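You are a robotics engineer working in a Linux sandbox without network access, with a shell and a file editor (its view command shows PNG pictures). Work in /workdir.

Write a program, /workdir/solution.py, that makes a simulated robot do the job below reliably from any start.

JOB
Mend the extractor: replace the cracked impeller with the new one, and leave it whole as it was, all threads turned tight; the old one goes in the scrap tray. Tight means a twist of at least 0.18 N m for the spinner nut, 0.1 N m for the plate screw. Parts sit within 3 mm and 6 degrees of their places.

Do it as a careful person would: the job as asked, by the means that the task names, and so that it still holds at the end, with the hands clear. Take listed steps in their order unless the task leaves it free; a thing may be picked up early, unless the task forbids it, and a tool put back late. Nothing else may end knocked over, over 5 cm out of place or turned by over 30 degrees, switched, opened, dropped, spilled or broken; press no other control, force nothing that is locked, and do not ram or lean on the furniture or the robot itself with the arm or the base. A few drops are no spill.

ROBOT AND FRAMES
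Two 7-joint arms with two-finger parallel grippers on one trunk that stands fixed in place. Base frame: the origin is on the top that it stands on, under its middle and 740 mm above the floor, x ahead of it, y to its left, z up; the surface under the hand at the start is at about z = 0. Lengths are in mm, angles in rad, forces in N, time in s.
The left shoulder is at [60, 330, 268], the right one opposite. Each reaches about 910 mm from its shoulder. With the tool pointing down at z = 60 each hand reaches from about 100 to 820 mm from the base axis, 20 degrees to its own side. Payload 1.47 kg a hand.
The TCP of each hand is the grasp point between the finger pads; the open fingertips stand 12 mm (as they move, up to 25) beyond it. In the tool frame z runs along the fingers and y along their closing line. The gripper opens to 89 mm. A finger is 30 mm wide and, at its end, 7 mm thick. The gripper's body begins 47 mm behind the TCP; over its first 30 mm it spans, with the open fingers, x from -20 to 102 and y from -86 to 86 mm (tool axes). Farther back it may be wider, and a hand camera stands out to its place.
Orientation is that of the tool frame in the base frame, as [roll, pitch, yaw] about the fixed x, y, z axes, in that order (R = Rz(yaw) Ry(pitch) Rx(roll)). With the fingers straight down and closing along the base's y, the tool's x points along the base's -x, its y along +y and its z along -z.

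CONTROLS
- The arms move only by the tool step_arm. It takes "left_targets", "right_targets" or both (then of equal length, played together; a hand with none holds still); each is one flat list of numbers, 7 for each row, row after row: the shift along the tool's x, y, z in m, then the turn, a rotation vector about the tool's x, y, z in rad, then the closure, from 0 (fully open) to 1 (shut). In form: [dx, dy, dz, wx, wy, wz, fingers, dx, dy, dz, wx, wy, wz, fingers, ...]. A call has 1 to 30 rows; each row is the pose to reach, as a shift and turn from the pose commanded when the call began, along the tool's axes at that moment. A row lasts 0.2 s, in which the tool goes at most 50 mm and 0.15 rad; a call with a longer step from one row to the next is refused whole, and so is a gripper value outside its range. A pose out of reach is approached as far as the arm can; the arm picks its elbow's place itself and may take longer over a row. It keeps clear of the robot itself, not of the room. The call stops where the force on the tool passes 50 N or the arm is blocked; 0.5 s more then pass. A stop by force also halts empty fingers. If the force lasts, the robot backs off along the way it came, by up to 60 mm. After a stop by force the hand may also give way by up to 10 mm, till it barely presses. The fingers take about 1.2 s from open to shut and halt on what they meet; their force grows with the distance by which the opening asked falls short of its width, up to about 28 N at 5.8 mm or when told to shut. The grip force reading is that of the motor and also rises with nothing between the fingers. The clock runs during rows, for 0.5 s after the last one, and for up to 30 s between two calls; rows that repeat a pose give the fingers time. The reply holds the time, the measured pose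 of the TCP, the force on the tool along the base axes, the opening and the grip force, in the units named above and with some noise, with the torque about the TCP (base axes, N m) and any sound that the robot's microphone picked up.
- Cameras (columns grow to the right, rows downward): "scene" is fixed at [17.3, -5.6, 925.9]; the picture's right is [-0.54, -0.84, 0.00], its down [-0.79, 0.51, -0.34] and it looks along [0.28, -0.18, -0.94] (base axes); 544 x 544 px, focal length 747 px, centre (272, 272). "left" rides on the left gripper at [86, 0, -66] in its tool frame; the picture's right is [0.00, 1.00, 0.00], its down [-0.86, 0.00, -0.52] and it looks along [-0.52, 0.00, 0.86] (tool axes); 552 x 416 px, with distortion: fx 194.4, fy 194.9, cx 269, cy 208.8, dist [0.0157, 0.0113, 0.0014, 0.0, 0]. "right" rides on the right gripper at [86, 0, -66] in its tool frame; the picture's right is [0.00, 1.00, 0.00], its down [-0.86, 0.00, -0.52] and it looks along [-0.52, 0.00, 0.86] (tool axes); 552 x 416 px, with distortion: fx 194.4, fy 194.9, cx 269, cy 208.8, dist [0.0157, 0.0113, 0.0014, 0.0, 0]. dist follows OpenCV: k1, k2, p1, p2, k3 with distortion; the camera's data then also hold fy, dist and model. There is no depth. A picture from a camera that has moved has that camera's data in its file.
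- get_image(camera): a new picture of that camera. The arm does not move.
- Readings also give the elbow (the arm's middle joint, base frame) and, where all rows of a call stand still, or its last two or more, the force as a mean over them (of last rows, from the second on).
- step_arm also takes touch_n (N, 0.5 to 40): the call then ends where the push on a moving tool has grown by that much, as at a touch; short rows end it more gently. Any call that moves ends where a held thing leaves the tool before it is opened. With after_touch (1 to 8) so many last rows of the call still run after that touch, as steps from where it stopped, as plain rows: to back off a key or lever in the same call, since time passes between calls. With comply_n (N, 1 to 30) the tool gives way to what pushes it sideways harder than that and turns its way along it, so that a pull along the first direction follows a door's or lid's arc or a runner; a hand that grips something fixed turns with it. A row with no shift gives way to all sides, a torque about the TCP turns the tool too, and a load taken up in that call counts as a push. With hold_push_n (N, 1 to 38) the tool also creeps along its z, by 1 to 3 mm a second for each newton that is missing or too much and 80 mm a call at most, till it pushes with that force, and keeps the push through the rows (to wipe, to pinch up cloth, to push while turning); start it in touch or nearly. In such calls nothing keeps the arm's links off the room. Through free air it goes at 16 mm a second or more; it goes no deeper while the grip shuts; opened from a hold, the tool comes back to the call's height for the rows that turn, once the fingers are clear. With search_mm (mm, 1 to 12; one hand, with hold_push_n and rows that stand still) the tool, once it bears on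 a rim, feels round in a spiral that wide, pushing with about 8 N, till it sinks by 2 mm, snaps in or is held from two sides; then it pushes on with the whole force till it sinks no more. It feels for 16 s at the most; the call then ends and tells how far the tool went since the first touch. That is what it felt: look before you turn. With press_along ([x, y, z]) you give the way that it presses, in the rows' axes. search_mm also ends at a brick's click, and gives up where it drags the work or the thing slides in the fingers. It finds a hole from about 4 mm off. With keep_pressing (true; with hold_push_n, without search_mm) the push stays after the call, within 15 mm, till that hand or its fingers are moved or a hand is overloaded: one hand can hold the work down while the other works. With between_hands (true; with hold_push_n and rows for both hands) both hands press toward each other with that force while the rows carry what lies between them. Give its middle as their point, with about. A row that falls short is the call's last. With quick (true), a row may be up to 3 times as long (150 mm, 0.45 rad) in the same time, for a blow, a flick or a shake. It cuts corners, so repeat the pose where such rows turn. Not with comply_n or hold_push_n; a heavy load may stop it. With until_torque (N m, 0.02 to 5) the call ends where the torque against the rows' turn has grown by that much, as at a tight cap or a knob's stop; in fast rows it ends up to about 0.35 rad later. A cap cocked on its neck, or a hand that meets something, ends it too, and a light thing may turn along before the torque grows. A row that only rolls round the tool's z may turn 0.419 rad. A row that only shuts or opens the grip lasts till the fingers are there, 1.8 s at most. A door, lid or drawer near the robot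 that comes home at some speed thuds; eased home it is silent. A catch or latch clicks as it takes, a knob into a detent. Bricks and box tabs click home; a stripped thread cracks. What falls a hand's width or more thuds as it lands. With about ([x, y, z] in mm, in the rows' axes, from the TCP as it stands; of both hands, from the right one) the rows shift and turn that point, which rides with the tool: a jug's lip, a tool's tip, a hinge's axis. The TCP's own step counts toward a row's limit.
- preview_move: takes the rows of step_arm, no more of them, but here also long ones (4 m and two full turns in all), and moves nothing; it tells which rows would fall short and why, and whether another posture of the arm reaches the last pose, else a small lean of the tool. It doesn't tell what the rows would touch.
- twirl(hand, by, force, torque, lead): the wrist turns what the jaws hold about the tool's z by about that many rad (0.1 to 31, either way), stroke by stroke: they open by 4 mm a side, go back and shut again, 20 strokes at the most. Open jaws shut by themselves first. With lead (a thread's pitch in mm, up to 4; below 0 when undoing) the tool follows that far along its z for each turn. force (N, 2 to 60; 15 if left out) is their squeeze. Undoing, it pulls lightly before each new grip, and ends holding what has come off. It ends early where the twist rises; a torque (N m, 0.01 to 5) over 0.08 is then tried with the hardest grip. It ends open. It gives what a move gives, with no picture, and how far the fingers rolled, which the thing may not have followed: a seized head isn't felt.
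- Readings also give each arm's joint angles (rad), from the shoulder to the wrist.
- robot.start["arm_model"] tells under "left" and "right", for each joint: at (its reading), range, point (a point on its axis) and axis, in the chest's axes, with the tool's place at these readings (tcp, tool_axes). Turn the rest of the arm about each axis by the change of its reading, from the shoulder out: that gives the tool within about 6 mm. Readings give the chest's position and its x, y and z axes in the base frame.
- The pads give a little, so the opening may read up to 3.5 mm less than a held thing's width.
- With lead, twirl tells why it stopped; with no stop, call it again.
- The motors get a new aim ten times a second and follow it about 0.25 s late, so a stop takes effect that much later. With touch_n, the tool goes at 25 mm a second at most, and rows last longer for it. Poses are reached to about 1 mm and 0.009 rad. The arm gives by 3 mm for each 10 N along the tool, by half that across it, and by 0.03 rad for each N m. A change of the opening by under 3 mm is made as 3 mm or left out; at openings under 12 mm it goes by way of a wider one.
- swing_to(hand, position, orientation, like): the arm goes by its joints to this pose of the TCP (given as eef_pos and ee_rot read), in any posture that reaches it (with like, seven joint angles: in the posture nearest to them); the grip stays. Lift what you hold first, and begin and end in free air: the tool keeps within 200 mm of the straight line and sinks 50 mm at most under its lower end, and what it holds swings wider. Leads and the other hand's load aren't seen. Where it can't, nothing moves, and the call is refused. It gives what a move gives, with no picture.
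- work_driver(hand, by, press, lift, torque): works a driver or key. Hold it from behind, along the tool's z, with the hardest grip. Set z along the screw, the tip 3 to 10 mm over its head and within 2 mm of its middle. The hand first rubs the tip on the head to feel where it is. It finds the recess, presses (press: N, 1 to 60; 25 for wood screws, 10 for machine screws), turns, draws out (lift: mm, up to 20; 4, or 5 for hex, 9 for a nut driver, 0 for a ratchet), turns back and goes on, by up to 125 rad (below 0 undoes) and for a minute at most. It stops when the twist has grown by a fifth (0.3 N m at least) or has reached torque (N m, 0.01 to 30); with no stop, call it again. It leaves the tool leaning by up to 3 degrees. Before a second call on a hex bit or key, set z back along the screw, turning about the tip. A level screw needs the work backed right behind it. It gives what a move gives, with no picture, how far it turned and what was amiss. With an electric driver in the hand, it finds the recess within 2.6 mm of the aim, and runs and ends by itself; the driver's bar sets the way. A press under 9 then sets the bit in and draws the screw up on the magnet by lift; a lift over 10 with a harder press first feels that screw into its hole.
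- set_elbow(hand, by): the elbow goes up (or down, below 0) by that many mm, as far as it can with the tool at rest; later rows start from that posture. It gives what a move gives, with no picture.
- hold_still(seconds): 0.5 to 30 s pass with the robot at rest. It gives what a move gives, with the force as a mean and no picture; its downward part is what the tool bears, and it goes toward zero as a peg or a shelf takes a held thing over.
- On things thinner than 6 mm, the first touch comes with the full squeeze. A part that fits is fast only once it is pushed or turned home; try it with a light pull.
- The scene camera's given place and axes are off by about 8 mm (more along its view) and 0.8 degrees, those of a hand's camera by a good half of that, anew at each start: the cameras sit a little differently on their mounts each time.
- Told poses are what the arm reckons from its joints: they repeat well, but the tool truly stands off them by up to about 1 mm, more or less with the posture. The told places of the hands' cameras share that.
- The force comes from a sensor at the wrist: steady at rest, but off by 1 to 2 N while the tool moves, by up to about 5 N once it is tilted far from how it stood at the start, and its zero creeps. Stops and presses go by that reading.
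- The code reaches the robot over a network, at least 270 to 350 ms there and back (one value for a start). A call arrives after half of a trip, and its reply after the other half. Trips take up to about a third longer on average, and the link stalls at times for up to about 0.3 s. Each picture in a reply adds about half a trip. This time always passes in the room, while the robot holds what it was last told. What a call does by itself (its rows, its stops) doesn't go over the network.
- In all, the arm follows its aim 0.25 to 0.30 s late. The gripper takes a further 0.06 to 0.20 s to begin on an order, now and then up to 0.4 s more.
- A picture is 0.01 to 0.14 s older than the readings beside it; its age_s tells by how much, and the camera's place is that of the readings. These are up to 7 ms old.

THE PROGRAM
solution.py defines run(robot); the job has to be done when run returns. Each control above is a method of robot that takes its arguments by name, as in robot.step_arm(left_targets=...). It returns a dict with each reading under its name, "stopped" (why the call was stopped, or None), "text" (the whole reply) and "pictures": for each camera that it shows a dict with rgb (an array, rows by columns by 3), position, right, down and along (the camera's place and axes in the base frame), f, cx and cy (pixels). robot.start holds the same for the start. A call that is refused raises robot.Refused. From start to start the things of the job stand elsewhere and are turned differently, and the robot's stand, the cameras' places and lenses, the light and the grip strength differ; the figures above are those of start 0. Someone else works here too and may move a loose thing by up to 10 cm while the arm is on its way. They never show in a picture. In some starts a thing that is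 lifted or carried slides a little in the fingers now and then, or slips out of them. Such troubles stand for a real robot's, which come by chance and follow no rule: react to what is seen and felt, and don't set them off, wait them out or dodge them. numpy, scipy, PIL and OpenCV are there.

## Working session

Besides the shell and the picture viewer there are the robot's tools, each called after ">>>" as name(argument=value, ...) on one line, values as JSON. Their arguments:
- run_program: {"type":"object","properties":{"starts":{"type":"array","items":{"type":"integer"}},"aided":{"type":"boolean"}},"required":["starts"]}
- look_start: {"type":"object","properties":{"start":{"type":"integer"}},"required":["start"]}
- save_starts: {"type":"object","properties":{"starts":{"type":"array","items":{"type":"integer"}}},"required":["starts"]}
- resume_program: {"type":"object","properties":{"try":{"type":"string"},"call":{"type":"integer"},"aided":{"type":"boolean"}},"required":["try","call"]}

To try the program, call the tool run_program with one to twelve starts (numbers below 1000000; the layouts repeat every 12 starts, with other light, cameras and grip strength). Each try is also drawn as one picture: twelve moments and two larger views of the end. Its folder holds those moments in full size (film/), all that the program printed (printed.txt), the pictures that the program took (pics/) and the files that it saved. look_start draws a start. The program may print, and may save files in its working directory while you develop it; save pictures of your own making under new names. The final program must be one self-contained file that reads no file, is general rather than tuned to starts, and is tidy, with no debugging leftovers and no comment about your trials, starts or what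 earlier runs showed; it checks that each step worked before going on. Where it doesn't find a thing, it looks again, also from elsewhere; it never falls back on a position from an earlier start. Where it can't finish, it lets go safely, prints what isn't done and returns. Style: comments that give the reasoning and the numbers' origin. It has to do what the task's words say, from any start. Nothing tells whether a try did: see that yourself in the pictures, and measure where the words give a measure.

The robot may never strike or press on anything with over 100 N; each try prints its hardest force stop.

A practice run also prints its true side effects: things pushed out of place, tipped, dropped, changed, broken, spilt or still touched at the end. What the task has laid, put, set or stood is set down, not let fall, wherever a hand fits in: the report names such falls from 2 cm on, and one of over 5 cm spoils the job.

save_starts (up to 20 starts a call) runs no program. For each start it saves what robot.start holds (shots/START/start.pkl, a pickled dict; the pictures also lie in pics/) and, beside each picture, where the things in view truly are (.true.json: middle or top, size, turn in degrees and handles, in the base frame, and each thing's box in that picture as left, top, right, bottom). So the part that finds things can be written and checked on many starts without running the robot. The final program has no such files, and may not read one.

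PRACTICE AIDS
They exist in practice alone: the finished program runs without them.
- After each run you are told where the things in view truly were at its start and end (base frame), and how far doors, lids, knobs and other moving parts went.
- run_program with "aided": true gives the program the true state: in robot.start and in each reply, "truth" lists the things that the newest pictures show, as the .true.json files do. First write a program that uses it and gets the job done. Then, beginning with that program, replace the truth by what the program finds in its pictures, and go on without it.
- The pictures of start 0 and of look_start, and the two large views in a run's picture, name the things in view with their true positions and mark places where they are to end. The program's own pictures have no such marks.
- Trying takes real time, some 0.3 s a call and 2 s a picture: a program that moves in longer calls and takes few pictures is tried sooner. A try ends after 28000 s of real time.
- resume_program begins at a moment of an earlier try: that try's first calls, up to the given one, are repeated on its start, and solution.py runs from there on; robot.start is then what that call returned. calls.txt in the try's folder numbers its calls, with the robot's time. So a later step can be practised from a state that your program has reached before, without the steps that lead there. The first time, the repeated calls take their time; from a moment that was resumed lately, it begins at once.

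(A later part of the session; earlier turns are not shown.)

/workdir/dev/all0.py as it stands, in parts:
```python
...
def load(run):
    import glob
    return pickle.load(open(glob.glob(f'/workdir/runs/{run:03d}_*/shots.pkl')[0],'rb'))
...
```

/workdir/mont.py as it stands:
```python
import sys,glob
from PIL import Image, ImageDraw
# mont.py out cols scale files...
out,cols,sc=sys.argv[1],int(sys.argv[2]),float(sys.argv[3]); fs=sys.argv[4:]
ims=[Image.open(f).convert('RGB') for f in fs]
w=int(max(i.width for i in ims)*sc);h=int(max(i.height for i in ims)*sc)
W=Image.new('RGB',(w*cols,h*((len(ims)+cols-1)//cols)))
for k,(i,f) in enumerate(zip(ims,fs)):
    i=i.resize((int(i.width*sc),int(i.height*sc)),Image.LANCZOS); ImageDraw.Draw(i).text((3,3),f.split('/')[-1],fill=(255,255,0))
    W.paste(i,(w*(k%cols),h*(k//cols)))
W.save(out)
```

View /workdir/v1.png

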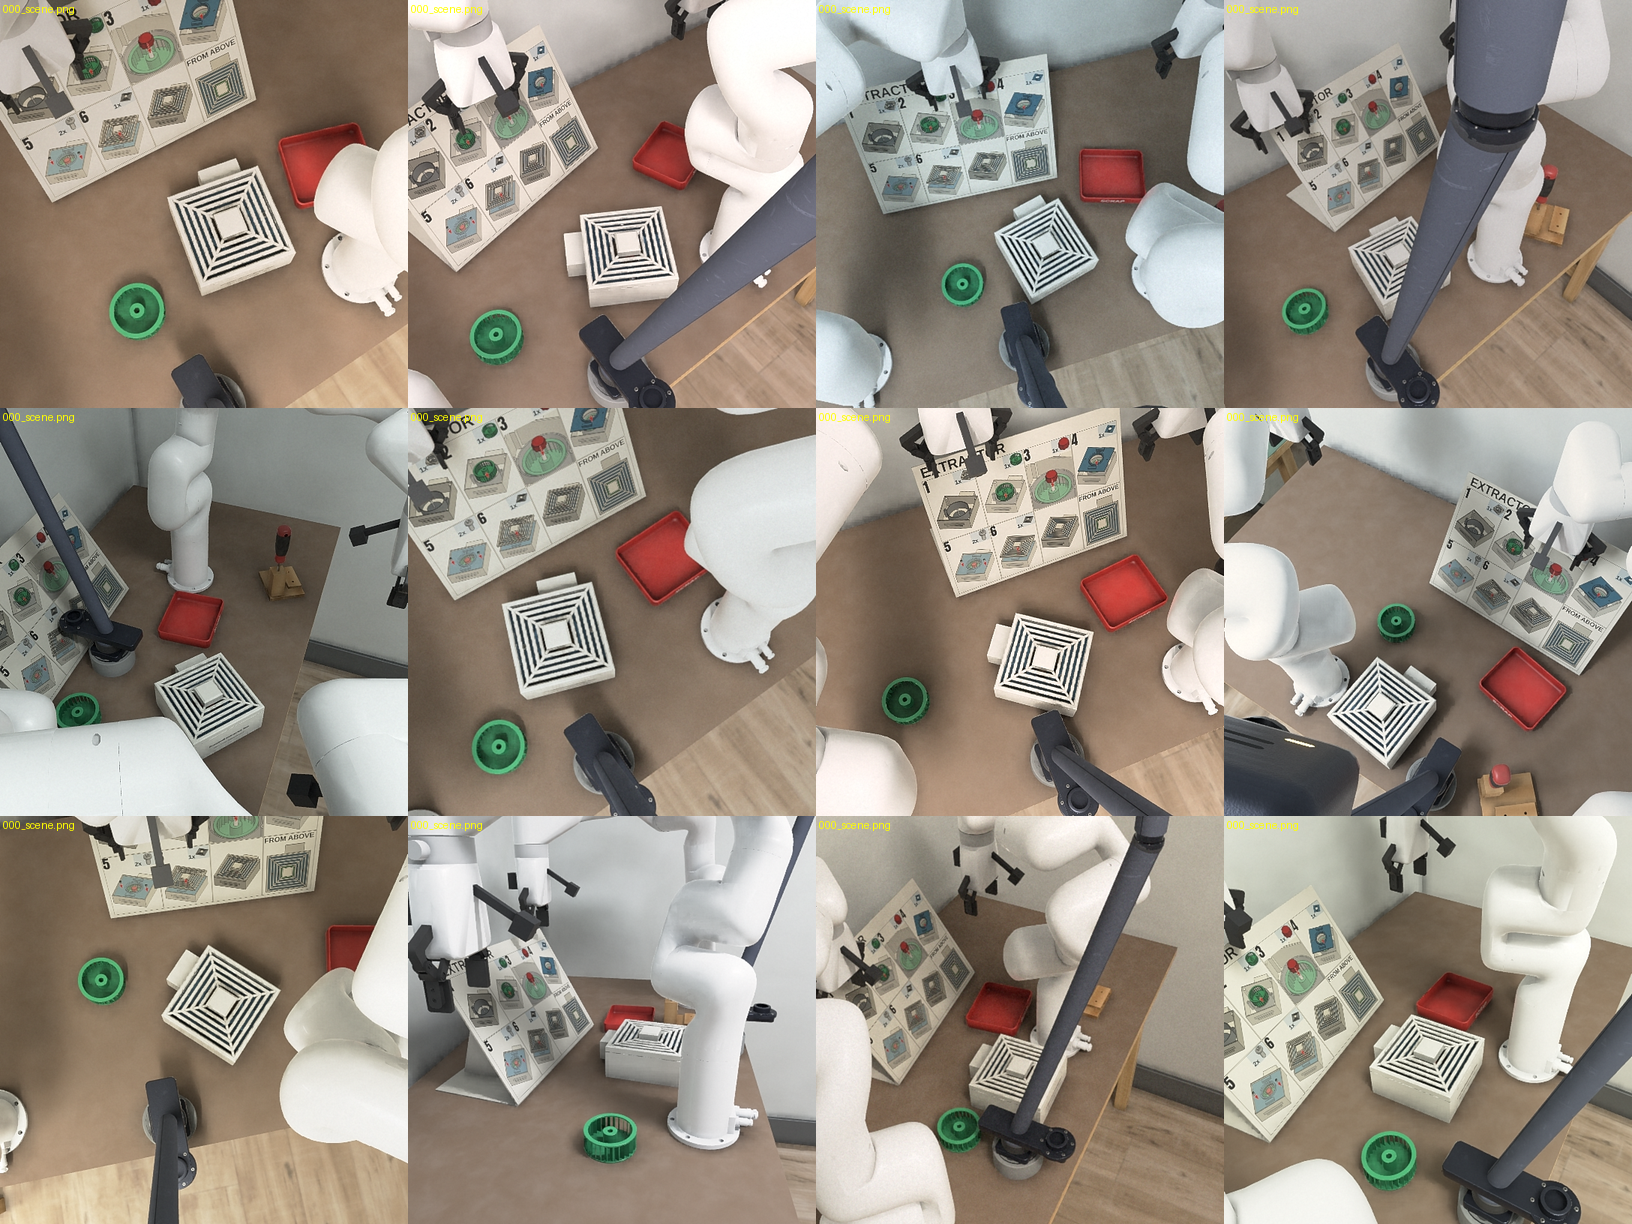

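```bash
cd /workdir; ls runs/006_start6 runs/006_start6/pics runs/004_start0 runs/004_start0/pics runs/002_start4/pics runs/029_start6/film; python - <<'E'
import pickle
s=pickle.load(open('shots/6/start.pkl','rb'))
print([k for k in s])
import pprint
pprint.pprint(s['arm_model'],width=200)
for n in range(12):
    s=pickle.load(open(f'shots/{n}/start.pkl','rb'))
    print(n,s['left_eef_pos'],s['left_ee_rot'],s['right_eef_pos'],s['right_ee_rot'],s['left_joint angles'],s['right_joint angles'],s['chest position'])
E
```

```text
runs/002_start4/pics:
000_left.json
000_left.png
000_right.json
000_right.png
000_scene.json
000_scene.png

runs/004_start0:
calls.txt
film
film.png
pics
printed.txt
shots.pkl
solution.py

runs/004_start0/pics:
000_left.json
000_left.png
000_right.json
000_right.png
000_scene.json
000_scene.png
003_right.json
003_right.png
006_right.json
006_right.png
008_right.json
008_right.png
011_right.json
011_right.png
014_right.json
014_right.png
016_right.json
016_right.png
018_right.json
018_right.png
019_scene.json
019_scene.png

runs/006_start6:
calls.txt
film
film.png
pics
printed.txt
shots.pkl
solution.py

runs/006_start6/pics:
000_left.json
000_left.png
000_right.json
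000_right.png
000_scene.json
000_scene.png
002_left.json
002_left.png
006_left.json
006_left.png
010_left.json
010_left.png
014_left.json
014_left.png
018_left.json
018_left.png
022_left.json
022_left.png
026_left.json
026_left.png
030_left.json
030_left.png
034_left.json
034_left.png
038_left.json
038_left.png
040_left.json
040_left.png
043_right.json
043_right.png
045_right.json
045_right.png
047_right.json
047_right.png
050_right.json
050_right.png
053_right.json
053_right.png
055_scene.json
055_scene.png

runs/029_start6/film:
00_0s.png
01_14s.png
02_20s.png
03_32s.png
04_44s.png
05_56s.png
06_62s.png
07_74s.png
08_88s.png
09_104s.png
10_111s.png
11_122s.png
['stopped', 'text', 'clock', 'left_eef_pos', 'left_ee_rot', 'left_ft_force', 'left_moment', 'left_grip_width', 'left_grasp_force', 'left_joint angles', 'left_elbow', 'right_eef_pos', 'right_ee_rot', 'right_ft_force', 'right_moment', 'right_grip_width', 'right_grasp_force', 'right_joint angles', 'right_elbow', 'chest position', 'chest axes', 'pictures', 'arm_model']
{'left': {'at': [0.4941, 0.16546, 0.22288, 1.49976, -0.03613, 1.48109, -2.42461],
          'axis': [[0.0, 0.0, -1.0], [0.4742, 0.8804, 0.0], [-0.145, 0.0781, -0.9864], [0.6544, 0.7552, -0.0364], [-0.7505, 0.6547, 0.0901], [0.6573, 0.7536, -0.0004], [0.0007, -0.0001, 1.0]],
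          'point': [[60.0, 330.0, 0.0], [60.0, 330.0, 0.0], [102.5, 307.1, 289.0], [141.4, 273.0, 280.6], [405.6, 46.3, 326.9], [405.6, 46.3, 326.9], [462.8, -3.7, 229.8]],
          'range': [[-3.05433, 3.05433], [-2.02458, 2.05949], [-3.05433, 3.05433], [-0.05236, 3.15905], [-3.05433, 3.05433], [-1.65806, 3.10669], [-3.05433, 3.05433]],
          'slides': [False, False, False, False, False, False, False],
          'tcp': [462.7, -3.7, 80.0],
          'tool_axes': [[-1.0, 0.0002, 0.0007], [0.0002, 1.0, 0.0001], [-0.0007, 0.0001, -1.0]]},
 'right': {'at': [-0.95609, -0.70267, 0.62849, 2.21988, 0.38956, 1.52489, 2.67315],
           'axis': [[0.0, 0.0, 1.0], [0.8169, 0.5767, 0.0], [-0.3727, 0.528, 0.7631], [0.4021, 0.833, -0.3799], [0.8915, -0.4508, -0.0449], [0.4512, 0.8924, -0.0005], [0.0007, -0.0009, -1.0]],
           'point': [[60.0, -330.0, 0.0], [60.0, -330.0, 0.0], [-49.2, -175.3, 223.6], [-5.3, -184.0, 251.1], [316.2, -313.5, 307.3], [316.2, -313.5, 307.3], [384.1, -347.9, 210.4]],
           'range': [[-3.05433, 3.05433], [-2.02458, 2.05949], [-3.05433, 3.05433], [-0.05236, 3.15905], [-3.05433, 3.05433], [-1.65806, 3.10669], [-3.05433, 3.05433]],
           'slides': [False, False, False, False, False, False, False],
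           'tcp': [384.2, -348.1, 60.6],
           'tool_axes': [[-1.0, -0.0003, -0.0007], [-0.0003, 1.0, -0.0009], [0.0007, -0.0009, -1.0]]}}
0 [461.2, -28.4, 290.4] [3.14, 0.0, 3.14] [377.8, -515.0, 293.1] [-3.142, 0.0, -3.14] [0.613, 0.206, 0.133, 1.609, -0.03, 1.33, -2.395] [-1.059, -0.422, 0.445, 2.222, 0.183, 1.311, 2.442] [0.0, 0.1, 267.9]
1 [390.3, -29.4, 307.6] [3.141, 0.002, 3.142] [400.9, -500.5, 272.2] [3.138, 0.002, 3.14] [0.749, 0.028, 0.08, 1.78, -0.003, 1.332, -2.313] [-1.216, -0.417, 0.642, 2.234, 0.262, 1.26, 2.445] [-0.2, 0.0, 268.0]
2 [462.5, -6.4, 252.3] [-3.141, 0.0, -3.142] [348.7, -404.1, 339.9] [3.141, 0.0, 3.142] [0.48, 0.173, 0.236, 1.763, -0.044, 1.211, -2.416] [-0.885, -0.696, 0.428, 2.255, 0.271, 1.538, 2.583] [-0.1, 0.0, 268.1]
3 [456.7, -73.1, 252.8] [-3.142, 0.0, -3.142] [353.0, -499.8, 321.9] [3.141, 0.0, -3.141] [0.59, 0.321, 0.244, 1.569, -0.08, 1.262, -2.297] [-1.028, -0.525, 0.387, 2.218, 0.192, 1.417, 2.423] [0.1, 0.2, 267.8]
4 [543.9, 147.5, 285.6] [3.14, -0.002, -3.142] [549.5, -330.5, 286.3] [3.141, 0.0, 3.14] [0.166, 0.136, 0.209, 1.714, -0.03, 1.297, -2.761] [1.836, -0.721, -1.412, 1.782, -0.712, 1.515, -2.618] [0.1, 0.1, 268.0]
5 [463.0, 5.7, 301.8] [-3.141, 0.0, -3.141] [439.1, -466.5, 270.3] [3.139, 0.0, 3.14] [0.424, 0.134, 0.274, 1.672, -0.037, 1.34, -2.436] [-1.325, -0.396, 0.85, 2.166, 0.311, 1.262, 2.531] [0.1, -0.1, 268.0]
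6 [462.7, -3.8, 348.1] [3.141, 0.0, -3.142] [384.2, -348.0, 328.4] [-3.14, 0.0, 3.142] [0.494, 0.166, 0.223, 1.499, -0.037, 1.482, -2.424] [-0.956, -0.703, 0.628, 2.22, 0.389, 1.525, 2.674] [-0.2, -0.0, 268.0]
7 [355.6, 524.0, 359.6] [-3.14, 0.0, -3.142] [462.6, 6.0, 260.1] [3.142, 0.0, 3.14] [-0.867, -0.428, 0.218, 2.066, 0.091, 1.496, 2.468] [0.48, 0.169, 0.234, 1.747, -0.04, 1.23, -2.416] [0.0, -0.1, 268.1]
8 [385.8, -68.4, 336.5] [3.141, 0.0, -3.142] [345.0, -445.4, 360.0] [-3.141, 0.0, -3.141] [0.785, 0.127, 0.11, 1.578, -0.014, 1.438, -2.246] [-0.97, -0.637, 0.396, 2.173, 0.232, 1.567, 2.494] [0.0, 0.0, 268.0]
9 [391.3, 500.7, 296.7] [3.141, 0.0, 3.141] [462.6, -1.4, 293.7] [3.141, 0.0, -3.142] [-0.838, -0.38, 0.304, 2.201, 0.115, 1.306, 2.559] [0.506, 0.143, 0.195, 1.682, -0.028, 1.319, -2.436] [0.0, -0.1, 267.9]
10 [390.6, -31.5, 263.2] [3.141, 0.0, -3.141] [302.4, -431.6, 271.8] [3.142, 0.0, 3.141] [0.752, 0.045, 0.08, 1.885, -0.003, 1.21, -2.307] [-0.911, -0.831, 0.374, 2.538, 0.278, 1.405, 2.442] [-0.1, 0.2, 267.9]
11 [506.3, -20.5, 288.1] [3.139, -0.002, 3.142] [430.6, -474.4, 253.4] [3.141, 0.0, 3.14] [0.508, 0.319, 0.195, 1.464, -0.063, 1.365, -2.435] [-1.274, -0.382, 0.799, 2.225, 0.29, 1.204, 2.524] [-0.0, 0.1, 267.8]
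```

```bash
cd /workdir; python mont.py v1.png 4 0.75 runs/006_start6/pics/0{02,06,10,14,18,22,38,40}_left.png runs/006_start6/pics/0{43,45,47,50,53}_right.png runs/004_start0/pics/0{03,06,08}_right.png; python mont.py v2.png 3 0.9 runs/029_start6/film/0[0-5]*.png
```

```text
(no output)
```

View /workdir/v1.png

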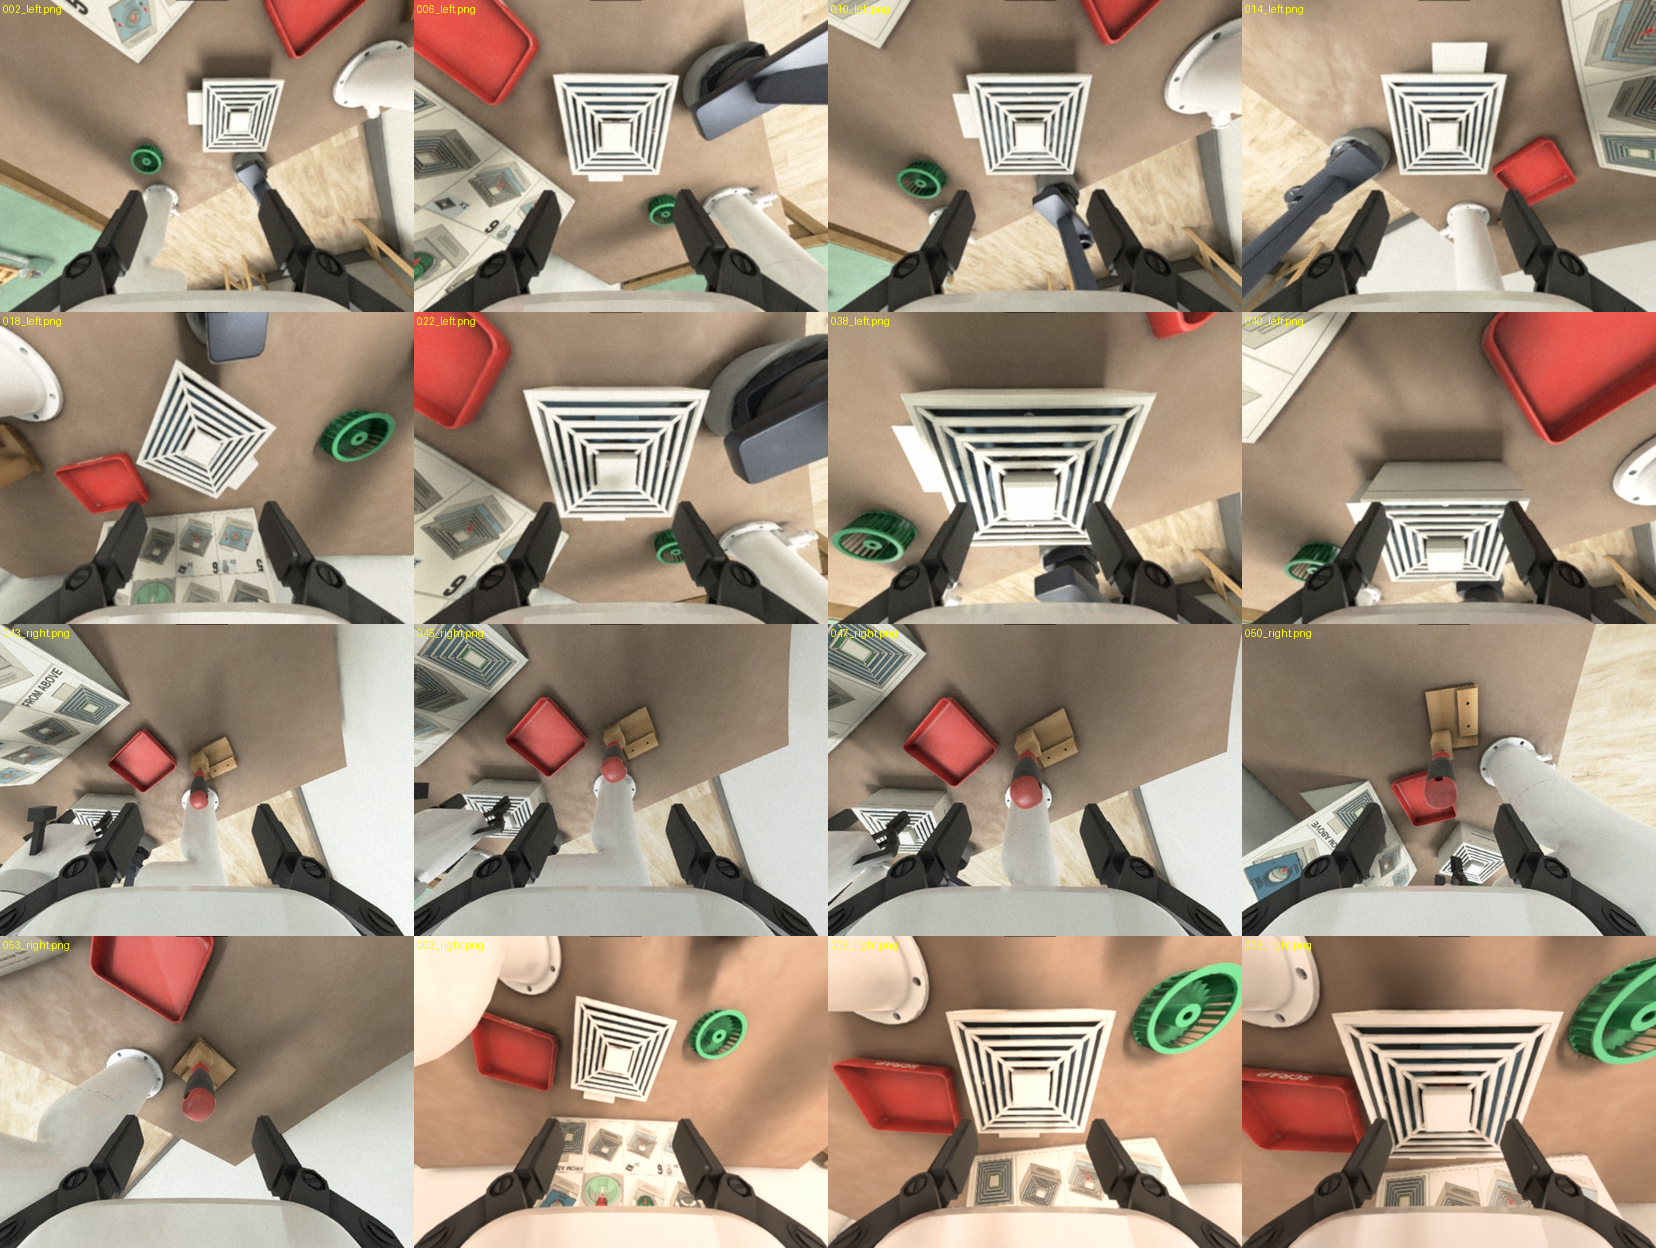

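View /workdir/v2.png

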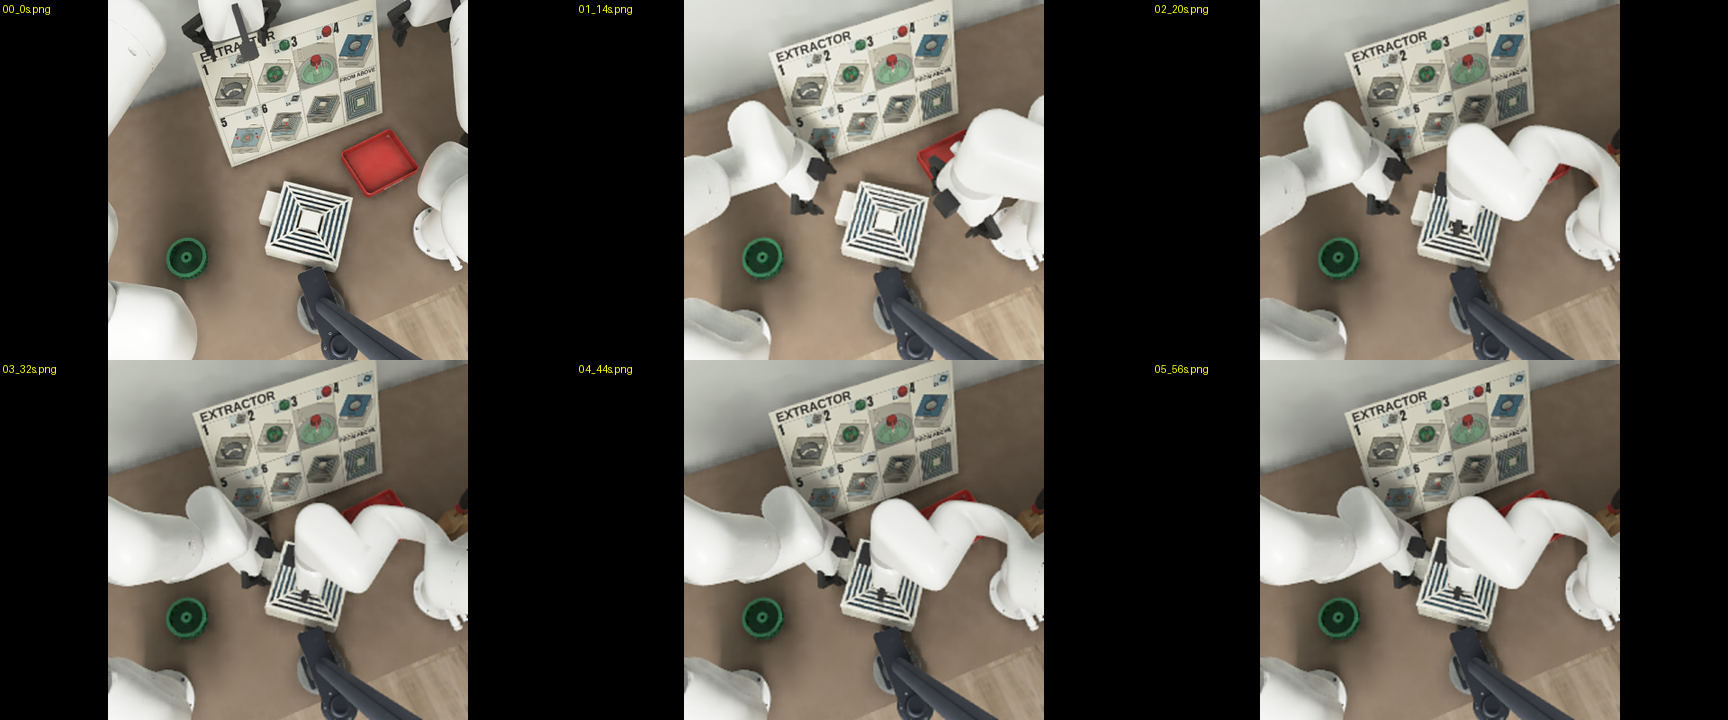

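```bash
cd /workdir; for r in 007 008 029; do echo == $r; cut -c1-210 runs/${r}_*/printed.txt | head -70; done; sed -n '/^def run/,$p' runs/029_start6/solution.py | head -50
```

```text
== 007
swing t=3.7 left p [300.3 120.  199.6] yaw -36.0 z [ 0.  0. -1.] F [0.2, 0.1, 0.0] M [0.0, 0.02, 0.0] w 88.8 g 0.1 q [0.695, -0.492, 0.023, 2.588, 0.01, 1.044, 0.08] stop None
tip 89 #4 t=11.2 p [299.9 119.5  12.3] yaw -36.1 F [0.4, 0.4, 0.7] M [-0.02, 0.06, -0.01] w 88.8 g 0.2 stopped in row 21 (left hand): the force on the tool changed by as much as was asked; the commanded pose no
 t=12.5 left p [299.9 119.4  12.3] yaw -36.1 z [ 0.  0. -1.] F [0.3, 0.4, 0.5] M [-0.04, 0.05, -0.01] w 88.8 g 0.2 q [0.67, 0.03, 0.049, 2.791, -0.007, 0.321, 0.096] stop None
tip 70 #8 t=19.1 p [300.6 120.2  18.8] yaw -36.2 F [0.2, 0.2, 0.8] M [-0.01, 0.04, -0.01] w 70.0 g 0.0 stopped in row 17 (left hand): the force on the tool changed by as much as was asked; the commanded pose no
 t=20.4 left p [300.6 120.2  18.8] yaw -36.1 z [ 0.  0. -1.] F [0.2, 0.3, 0.8] M [-0.01, 0.01, -0.01] w 70.0 g 0.0 q [0.663, 0.002, 0.054, 2.791, -0.002, 0.349, 0.089] stop None
tip 50 #12 t=26.5 p [300.2 119.5  22.8] yaw -36.1 F [-0.2, 0.5, 0.5] M [-0.05, 0.0, -0.01] w 50.0 g 0.1 stopped in row 14 (left hand): the force on the tool changed by as much as was asked; the commanded pose n
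 t=27.8 left p [300.2 119.4  22.8] yaw -36.1 z [ 0.  0. -1.] F [-0.1, 0.5, 0.6] M [-0.05, 0.01, -0.01] w 50.0 g 0.0 q [0.661, -0.014, 0.059, 2.791, 0.0, 0.365, 0.089] stop None
tip 40 #16 t=33.3 p [299.8 120.5  24.3] yaw -36.1 F [0.2, 0.1, 0.3] M [-0.02, 0.03, -0.01] w 40.0 g 0.1 stopped in row 13 (left hand): the force on the tool changed by as much as was asked; the commanded pose n
 t=34.6 left p [299.8 120.4  24.4] yaw -36.1 z [ 0. -0. -1.] F [0.2, 0.2, 0.0] M [-0.04, 0.04, -0.01] w 40.0 g 0.2 q [0.656, -0.023, 0.063, 2.793, 0.002, 0.37, 0.087] stop None
tip 28 #20 t=40.2 p [300.2 119.7  25.1] yaw -36.1 F [0.1, 0.5, -0.1] M [-0.07, 0.02, 0.0] w 28.0 g 0.0 stopped in row 12 (left hand): the force on the tool changed by as much as was asked; the commanded pose no
 t=41.5 left p [300.3 119.6  25.2] yaw -36.1 z [-0.  0. -1.] F [0.2, 0.4, 0.0] M [-0.05, 0.03, 0.0] w 28.0 g 0.0 q [0.654, -0.023, 0.066, 2.786, 0.01, 0.382, 0.082] stop None
tip 12 #24 t=47.3 p [300.7 120.2  25.1] yaw -36.0 F [0.4, 0.3, 0.2] M [-0.06, 0.03, 0.0] w 12.0 g 0.0 stopped in row 13 (left hand): the force on the tool changed by as much as was asked; the commanded pose now
 t=48.6 left p [300.7 120.2  25.1] yaw -36.0 z [-0. -0. -1.] F [0.3, 0.2, 0.3] M [-0.05, 0.02, 0.0] w 12.0 g 0.0 q [0.651, -0.024, 0.068, 2.789, 0.01, 0.377, 0.08] stop None
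tip 0 #28 t=54.4 p [299.9 119.6  24.5] yaw -36.0 F [-0.2, 0.4, 0.5] M [-0.04, 0.01, -0.01] w 0.0 g 22.7 stopped in row 13 (left hand): the force on the tool changed by as much as was asked; the commanded pose n
 t=55.7 left p [299.9 119.6  24.5] yaw -36.0 z [ 0.01 -0.01 -1.  ] F [-0.1, 0.4, 0.4] M [-0.03, 0.03, -0.01] w 0.0 g 22.8 q [0.648, -0.024, 0.073, 2.796, 0.002, 0.363, 0.091] stop None
on louvres #35 t=66.4 p [175.3 -45.   97.1] yaw -35.9 F [-0.1, 0.4, 0.5] M [-0.02, 0.03, 0.0] w 55.5 g 0.2 stopped in row 11 (left hand): the force on the tool changed by as much as was asked; the commanded pos
 t=67.7 left p [175.4 -45.1  97.1] yaw -35.9 z [ 0.  0. -1.] F [0.0, 0.5, 0.3] M [-0.03, 0.02, 0.0] w 55.5 g 0.7 q [0.815, -0.042, 0.459, 2.503, 0.03, 0.675, 0.623] stop None
grip #38 t=71.6 p [174.6 -45.4 100.4] yaw -36.0 F [0.2, 0.2, 0.2] M [-0.06, 0.05, -0.11] w 42.0 g 27.2 
pull #40 t=73.4 p [174.4 -45.  100.4] yaw -36.0 F [-0.1, 0.3, -5.1] M [-0.13, -0.02, 0.0] w 42.0 g 27.4 
pull #41 t=74.8 p [174.1 -45.3 100.5] yaw -35.9 F [-0.2, 0.6, -11.8] M [-0.13, 0.05, -0.01] w 42.0 g 27.1 
pull #42 t=76.2 p [173.8 -45.7 102.7] yaw -35.9 F [0.0, 0.4, -12.1] M [-0.09, 0.06, -0.01] w 42.0 g 27.5 
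pull #43 t=77.6 p [173.9 -45.3 105.3] yaw -35.9 F [0.0, 0.3, -12.0] M [-0.08, 0.05, -0.01] w 42.0 g 26.9 
pull #44 t=79.0 p [174.5 -44.8 107. ] yaw -35.9 F [0.0, 0.5, -12.0] M [-0.11, 0.05, -0.01] w 42.0 g 27.1 
pull #45 t=80.5 p [174.4 -44.7 109.3] yaw -35.9 F [0.2, 0.1, -12.0] M [-0.05, 0.08, -0.01] w 42.0 g 27.0 
pull #46 t=81.8 p [173.8 -45.5 111.3] yaw -35.9 F [0.1, 0.3, -11.9] M [-0.09, 0.06, -0.01] w 42.0 g 27.1 
pull #47 t=83.3 p [174.8 -45.1 113. ] yaw -35.9 F [0.2, 0.7, -12.0] M [-0.15, 0.08, -0.01] w 42.0 g 27.7 
pull #48 t=84.7 p [174.  -45.5 115. ] yaw -35.9 F [0.0, 0.4, -12.1] M [-0.09, 0.05, -0.01] w 42.0 g 27.5 
pull #49 t=86.1 p [173.8 -44.9 117.5] yaw -35.9 F [0.1, 0.2, -12.1] M [-0.07, 0.06, -0.01] w 42.0 g 27.1 
pull #50 t=87.5 p [174.6 -44.9 119. ] yaw -35.9 F [0.0, 0.5, -12.1] M [-0.11, 0.04, -0.02] w 42.0 g 27.2 
pull #51 t=88.9 p [174.2 -44.7 121.3] yaw -35.9 F [0.1, 0.4, -12.0] M [-0.09, 0.07, -0.01] w 42.0 g 27.2 
pull #52 t=90.3 p [173.8 -45.  122.8] yaw -35.9 F [0.1, 0.3, -12.0] M [-0.08, 0.07, -0.01] w 42.0 g 26.9 
pull #53 t=91.7 p [174.6 -45.1 125.2] yaw -35.9 F [0.2, 0.4, -12.0] M [-0.1, 0.09, -0.01] w 42.0 g 26.9 
      T fan housing [185.0, -32.0, 56.0] -36.0 0 [24.0, 87.0]
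      T inlet plate [175.0, -46.0, 84.0] -36.0 0 [76.0, 91.0]
      T plate screw [225.0, -82.0, 76.0] -36.0 0 [67.0, 85.0]
      T fan grille [175.0, -46.0, 98.0] -36.0 0 [82.0, 114.0]
      T fan leaflet [495.0, -136.0, 133.0] -89.0 0 [0.0, 265.0]
== 008
swing t=4.9 left p [286.8  71.7 199.7] yaw 19.6 z [-0.    0.01 -1.  ] F [0.2, -0.1, 0.1] M [0.02, 0.02, -0.01] w 88.8 g 0.1 q [0.808, -0.394, 0.04, 2.512, 0.017, 1.03, 1.178] stop None
 t=6.9 left p [281.8  62.2 109.8] yaw 54.3 z [-0.23 -0.32 -0.92] F [0.3, 0.3, -0.7] M [-0.07, 0.07, 0.01] w 88.8 g 0.1 q [0.806, -0.211, -0.115, 2.672, 0.583, 0.735, 1.194] stop None
swing t=10.8 right p [ 104.8 -142.5  250.1] yaw 0.1 z [-0.  0. -1.] F [0.0, -0.2, 0.1] M [0.04, 0.01, 0.0] w 88.8 g 0.0 q [1.281, -1.072, 0.035, 2.744, 0.035, 1.47, 1.293] stop None
 t=13.9 right p [ 104.  -141.8  249.8] yaw -76.2 z [ 0. -0. -1.] F [-0.1, 0.0, 0.3] M [0.0, -0.01, 0.01] w 88.8 g 0.0 q [0.85, -1.134, 0.321, 2.73, 0.288, 1.529, 2.307] stop None
 t=16.5 right p [ 104.6 -141.9  139.8] yaw -125.9 z [ 0.  0. -1.] F [-0.4, -0.3, 0.3] M [0.05, -0.05, -0.01] w 88.8 g 0.0 q [0.668, -1.258, 0.693, 3.002, 0.67, 1.365, 2.955] stop None
 t=21.2 left p [265.8  45.   90.2] yaw 53.7 z [-0.23 -0.32 -0.92] F [-0.1, 0.8, -0.9] M [-0.14, 0.03, 0.01] w 88.8 g 0.1 q [0.857, -0.154, -0.075, 2.686, 0.661, 0.654, 1.178] stop None
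 #12 t=24.4 p [255.3  26.9  46.1] yaw 54.3 F [0.2, 0.7, -0.6] M [-0.11, 0.05, 0.02] w 88.8 g 0.1 
spout grip #14 t=27.0 p [255.2  27.5  46.1] yaw 54.2 F [-1.8, 1.3, 0.1] M [-0.1, -0.01, 0.05] w 70.5 g 27.6 
 #15 t=30.2 p [174.8 -44.9 101.9] yaw -125.9 F [0.0, -0.2, 0.3] M [0.03, 0.0, 0.0] w 56.0 g 0.1 
boss grip #16 t=32.1 p [175.  -45.9 101.6] yaw -126.5 F [2.5, -1.3, 0.0] M [0.2, 0.01, -0.25] w 42.0 g 27.8 
pull #18 t=33.9 p [174.8 -46.  101.6] yaw -126.4 F [2.6, -2.0, -1.4] M [0.18, -0.02, -0.32] w 42.0 g 27.9 
      hold #18 t=33.9 p [254.7  28.   46.1] yaw 53.7 F [-2.2, 2.1, -0.6] M [-0.4, -0.68, 0.11] w 70.0 g 27.4 
pull #19 t=35.3 p [174.6 -46.8 101.7] yaw -126.4 F [3.6, -0.4, -7.2] M [0.21, 0.09, -0.19] w 42.0 g 27.9 
      hold #19 t=35.3 p [254.5  26.9  46. ] yaw 53.7 F [-2.8, 0.8, -0.7] M [-0.19, -0.25, -0.06] w 70.0 g 27.0 
pull #20 t=36.7 p [174.4 -47.2 102.2] yaw -126.4 F [4.4, 0.1, -10.5] M [0.13, -0.02, -0.11] w 42.0 g 27.4 
      hold #20 t=36.7 p [254.2  26.4  46.4] yaw 53.7 F [-3.9, 0.2, -0.1] M [-0.29, -0.01, -0.19] w 70.0 g 27.5 
pull #21 t=38.1 p [174.1 -47.6 103.5] yaw -126.4 F [5.4, 0.5, -12.5] M [-0.03, -0.08, -0.18] w 42.0 g 27.3 
      hold #21 t=38.1 p [253.8  26.1  47. ] yaw 53.7 F [-5.3, -0.2, 2.2] M [-0.24, 0.06, -0.19] w 70.0 g 26.2 
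      T fan housing [185.0, -34.0, 33.0] -37.0 0 [1.0, 64.0]
      T fan grille [175.0, -47.0, 75.0] -37.0 0 [59.0, 91.0]
pull #23 t=40.0 p [174.5 -47.7 104.5] yaw -126.5 F [5.9, 0.6, -15.6] M [-0.15, 0.01, -0.23] w 42.0 g 27.3 
      hold #23 t=40.0 p [254.   25.8  48.2] yaw 53.6 F [-5.4, 0.0, 3.5] M [-0.26, 0.13, -0.15] w 70.0 g 27.1 
pull #24 t=41.4 p [174.5 -44.8 113.5] yaw -126.0 F [0.1, 0.2, -0.8] M [-0.03, 0.01, -0.02] w 42.0 g 27.8 heard: pop
      hold #24 t=41.4 p [255.7  27.4  45.9] yaw 53.8 F [-0.3, 0.9, -0.7] M [-0.15, 0.05, -0.25] w 70.0 g 26.8 heard: pop
pull #25 t=42.8 p [174.5 -45.  115.5] yaw -126.0 F [0.1, -0.1, -0.7] M [0.01, 0.01, -0.01] w 42.0 g 26.9 
      hold #25 t=42.8 p [255.6  27.4  45.9] yaw 53.9 F [0.0, 0.0, -0.5] M [-0.24, -0.04, -0.12] w 70.0 g 27.3 
pull #26 t=44.2 p [174.5 -45.  116.9] yaw -126.0 F [0.2, -0.1, -0.7] M [0.02, 0.01, -0.01] w 42.0 g 27.3 
      hold #26 t=44.2 p [255.8  27.6  45.9] yaw 54.0 F [0.5, 0.4, -0.6] M [-0.06, 0.0, -0.05] w 70.0 g 26.6 
      T fan housing [187.0, -33.0, 31.0] -36.0 0 [0.0, 62.0]
      T fan grille [175.0, -45.0, 89.0] -36.0 0 [73.0, 104.0]
pull #28 t=46.0 p [174.4 -44.6 119.6] yaw -126.0 F [0.1, -0.3, -0.8] M [0.04, 0.0, -0.01] w 42.0 g 27.7 
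      hold #28 t=46.0 p [255.6  27.5  45.9] yaw 54.0 F [0.5, 0.3, -0.7] M [0.14, -0.17, 0.11] w 70.0 g 27.0 
pull #29 t=47.4 p [174.2 -44.9 121.2] yaw -126.0 F [0.2, -0.2, -0.8] M [0.03, 0.02, -0.01] w 42.0 g 27.5 
      hold #29 t=47.4 p [255.7  27.4  45.9] yaw 53.9 F [0.5, 1.8, -0.2] M [-0.22, 0.54, -0.42] w 70.0 g 27.0 
pull #30 t=48.8 p [174.2 -45.  123. ] yaw -126.0 F [0.2, -0.1, -0.7] M [0.02, 0.02, -0.01] w 42.0 g 27.4 
      hold #30 t=48.8 p [255.6  27.5  45.9] yaw 53.9 F [0.3, 1.0, -0.5] M [0.16, 0.01, -0.02] w 70.0 g 27.3 
pull #31 t=50.2 p [174.1 -44.7 125.5] yaw -126.0 F [0.1, 0.0, -0.7] M [0.0, 0.01, 0.0] w 42.0 g 27.6 
      hold #31 t=50.2 p [255.6  27.4  45.9] yaw 53.9 F [-0.5, 0.8, -0.7] M [-0.15, -0.18, 0.09] w 70.0 g 27.4 
      T fan housing [187.0, -33.0, 31.0] -36.0 0 [0.0, 62.0]
      T fan grille [175.0, -45.0, 97.0] -36.0 0 [82.0, 113.0]
pull #33 t=52.1 p [174.1 -45.  127.3] yaw -126.0 F [0.0, 0.1, -0.8] M [-0.01, -0.01, -0.02] w 42.0 g 27.8 
      hold #33 t=52.1 p [255.6  27.4  45.9] yaw 54.0 F [0.3, 1.0, -0.6] M [-0.54, 0.32, -0.29] w 70.0 g 27.2 
pull #34 t=53.5 p [174.2 -45.  129. ] yaw -126.0 F [0.1, 0.1, -0.6] M [-0.02, 0.01, -0.01] w 42.0 g 27.7 
      hold #34 t=53.5 p [255.6  27.4  45.9] yaw 54.0 F [0.0, 2.5, 0.2] M [-0.03, 0.23, -0.26] w 70.0 g 27.0 
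      T fan housing [187.0, -33.0, 31.0] -36.0 0 [0.0, 62.0]
      T inlet plate [177.0, -47.0, 59.0] -36.0 0 [52.0, 67.0]
      T plate screw [127.0, -11.0, 51.0] -36.0 0 [42.0, 60.0]
      T plate screw [226.0, -83.0, 51.0] -36.0 0 [42.0, 60.0]
      T fan grille [175.0, -45.0, 101.0] -36.0 0 [85.0, 116.0]
      T fan leaflet [495.0, -136.0, 133.0] -89.0 0 [0.0, 265.0]
== 029
 t=55.2 right p [174.2 -45.  128.6] yaw -126.0 z [ 0.  0. -1.] F [0.1, 0.0, -0.5] M [0.0, 0.01, -0.01] w 42.0 g 27.4 q [0.194, -0.726, 1.002, 2.704, 0.717, 1.016, 2.826] stop None
      T fan housing [187.0, -33.0, 31.0] -36.0 0 [0.0, 62.0]
      T fan grille [175.0, -45.0, 97.0] -36.0 0 [82.0, 113.0]
OFF (0, 0, 0)
press rt 4.0 #9 t=67.5 p [176.8 -46.8 102.8] yaw -126.5 F [-1.6, -1.1, 2.7] M [-0.09, -0.1, -0.01] w 42.0 g 27.7 
      T fan housing [187.0, -33.0, 31.0] -36.0 0 [0.0, 62.0]
      T fan grille [177.0, -46.0, 75.0] -37.0 0 [59.0, 91.0]
 #11 t=69.5 p [176.8 -47.2 108.3] yaw -126.5 F [0.1, -0.2, -0.7] M [0.02, 0.0, -0.01] w 42.0 g 27.9 
OFF (1.5, 0, 0)
press rt 3.9 #14 t=74.3 p [178.3 -47.1 102.8] yaw -126.0 F [-0.9, -1.3, 3.4] M [0.01, 0.04, 0.0] w 42.0 g 27.2 
      T fan housing [189.0, -33.0, 31.0] -36.0 0 [0.0, 62.0]
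      T fan grille [179.0, -47.0, 75.0] -36.0 0 [59.0, 90.0]
 #16 t=76.4 p [178.  -47.3 108.6] yaw -126.0 F [0.1, 0.2, -0.9] M [-0.03, 0.01, 0.0] w 42.0 g 27.7 
OFF (-1, -2, 0)
press rt 3.9 #19 t=81.2 p [175.9 -49.3 102.9] yaw -126.0 F [0.3, 0.0, -0.7] M [-0.01, 0.03, -0.01] w 42.0 g 27.5 
      T fan housing [187.0, -35.0, 31.0] -36.0 0 [0.0, 62.0]
      T fan grille [176.0, -49.0, 75.0] -36.0 0 [59.0, 91.0]
 #21 t=83.2 p [176.  -49.1 110.1] yaw -126.0 F [0.0, -0.3, -0.7] M [0.05, -0.01, -0.01] w 42.0 g 27.9 
OFF (0, 0, 1.5)
press rt 3.6 #24 t=88.0 p [177.8 -46.8 105.5] yaw -124.5 F [0.0, -0.2, 2.7] M [0.23, -0.06, 0.01] w 42.0 g 27.9 
      T fan housing [187.0, -35.0, 31.0] -36.0 0 [0.0, 62.0]
      T fan grille [178.0, -46.0, 77.0] -35.0 0 [61.0, 94.0]
 #26 t=89.8 p [177.3 -47.4 108.9] yaw -124.5 F [0.1, -0.2, -0.8] M [0.03, 0.02, -0.01] w 42.0 g 27.5 
OFF (1, 1, -0.7)
press rt 3.4 #29 t=94.7 p [177.4 -45.9 104.9] yaw -126.7 F [0.3, 0.6, 2.9] M [0.2, -0.18, 0.02] w 42.0 g 27.0 
      T fan housing [187.0, -35.0, 31.0] -36.0 0 [0.0, 62.0]
      T fan grille [178.0, -45.0, 77.0] -37.0 1 [60.0, 94.0]
circle 1.0 rt 9.0 #31 t=99.5 p [178.  -46.7 102.8] yaw -126.7 F [0.8, -1.7, 2.8] M [-0.08, 0.01, 0.0] w 42.0 g 27.5 
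circle 1.5 rt 9.1 #32 t=103.9 p [178.  -46.  102.9] yaw -126.7 F [-1.1, -0.1, 3.2] M [-0.1, -0.07, -0.01] w 42.0 g 27.4 
      T fan housing [188.0, -32.0, 31.0] -36.0 0 [0.0, 62.0]
      T fan grille [179.0, -46.0, 75.0] -37.0 0 [59.0, 90.0]
press rt 4.2 #34 t=106.3 p [177.9 -45.8 102.9] yaw -126.7 F [-0.7, -0.2, 8.1] M [-0.16, -0.01, 0.0] w 42.0 g 27.0 
      T fan housing [188.0, -32.0, 31.0] -36.0 0 [0.0, 62.0]
      T fan grille [178.0, -46.0, 74.0] -37.0 0 [59.0, 90.0]
press rt 4.1 #36 t=108.8 p [178.1 -45.5 102.8] yaw -126.7 F [-2.9, -2.3, 13.8] M [-0.2, 0.01, 0.0] w 42.0 g 27.5 
      T fan housing [188.0, -32.0, 31.0] -36.0 0 [0.0, 62.0]
      T fan grille [179.0, -45.0, 74.0] -37.0 0 [59.0, 90.0]
press rt 4.3 #38 t=111.2 p [178.2 -45.3 102.7] yaw -126.6 F [-4.7, -6.1, 22.5] M [-0.24, 0.05, 0.01] w 42.0 g 27.8 
      T fan housing [188.0, -32.0, 31.0] -36.0 0 [0.0, 62.0]
      T fan grille [179.0, -45.0, 74.0] -37.0 0 [59.0, 90.0]
press rt 4.4 #40 t=113.7 p [178.  -45.4 101.5] yaw -126.6 F [-5.3, -8.5, 27.0] M [-0.28, 0.15, 0.05] w 42.0 g 28.1 heard: snap
      T fan housing [189.0, -31.0, 31.0] -36.0 0 [0.0, 62.0]
      T fan grille [178.0, -45.0, 73.0] -37.0 0 [58.0, 89.0]
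pull #42 t=115.6 p [178.1 -45.4 101.4] yaw -126.6 F [-4.6, -7.3, 25.9] M [-0.23, 0.25, 0.03] w 42.0 g 27.8 
pull #43 t=117.0 p [178.1 -45.3 101.3] yaw -126.6 F [-6.3, -9.1, 27.0] M [-0.15, -0.12, 0.08] w 42.0 g 27.2 
pull #44 t=118.4 p [178.2 -45.3 101.2] yaw -126.6 F [-2.0, -3.6, 16.9] M [-0.27, 0.34, 0.13] w 42.0 g 27.4 
pull #45 t=119.8 p [178.2 -45.2 101.1] yaw -126.6 F [-1.9, -2.5, 14.8] M [-0.03, 0.32, -0.19] w 42.0 g 27.1 
pull #46 t=121.2 p [178.2 -45.2 101. ] yaw -126.6 F [0.2, 0.2, 9.6] M [-0.26, 0.41, 0.12] w 42.0 g 27.8 
      T fan housing [189.0, -31.0, 31.0] -36.0 0 [0.0, 62.0]
      T fan grille [179.0, -45.0, 73.0] -37.0 0 [58.0, 89.0]
def run(robot):
    b=B2(robot); R='right'; L='left'; b.grip[R]=1.; b.grip[L]=1.
    D=np.radians
    def rows(lst,tag='',**k):
        out=[]; Rm=b.rot(R)
        for d in lst: out+=list(Rm.T@np.array(d[:3],float)/1000)+[0,0,-d[3],1]
        t=time.time(); b.call('step_arm',right_targets=[float(x) for x in out],**k); b.brief(R,tag+' rt %.1f'%(time.time()-t))
    b.still(R); b.go(R,[*b.pos(R)[:2],125],step=5)
    b.width(L,89); b.go(L,d=-100*b.rot(L)[:,2]); b.go(L,[330,300,280],down(0.))
    b.pic(R); b.tr('grille','hous')
    c=np.array([176.84,-47.14]); Y=D(-36.07-90)
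    for off in ((0,0,0),(1.5,0,0),(-1,-2,0),(0,0,1.5),(1,1,-.7)):
        print('OFF',off)
        for k in range(2): b.go(R,[*(c+off[:2]),110],down(Y+D(off[2])),step=5,hold=1)
        rows([(0,0,0,0)]*8,'press',hold_push_n=3); b.pic(R); b.tr('grille','hous')
        if off==(1,1,-.7): break
        b.go(R,[*b.pos(R)[:2],110],step=2,touch_n=9); b.brief(R)
    for r in (1,1.5):
        a=np.linspace(0,2*np.pi,17)
        rows([(r*np.cos(x),r*np.sin(x),0,D(r*.8)*np.sin(3*x)) for x in a]+[(0,0,0,0)],'circle %.1f'%r,hold_push_n=3)
    b.pic(R); b.tr('grille','hous')
    for f in (8,15,22,30):
        rows([(0,0,0,0)]*6,'press',hold_push_n=f); b.pic(R); b.tr('grille','hous')
    for k in range(5): b.go(R,d=[0,0,1.],hold=2); b.brief(R,'pull')
    b.pic(R); b.tr('grille','hous')
```

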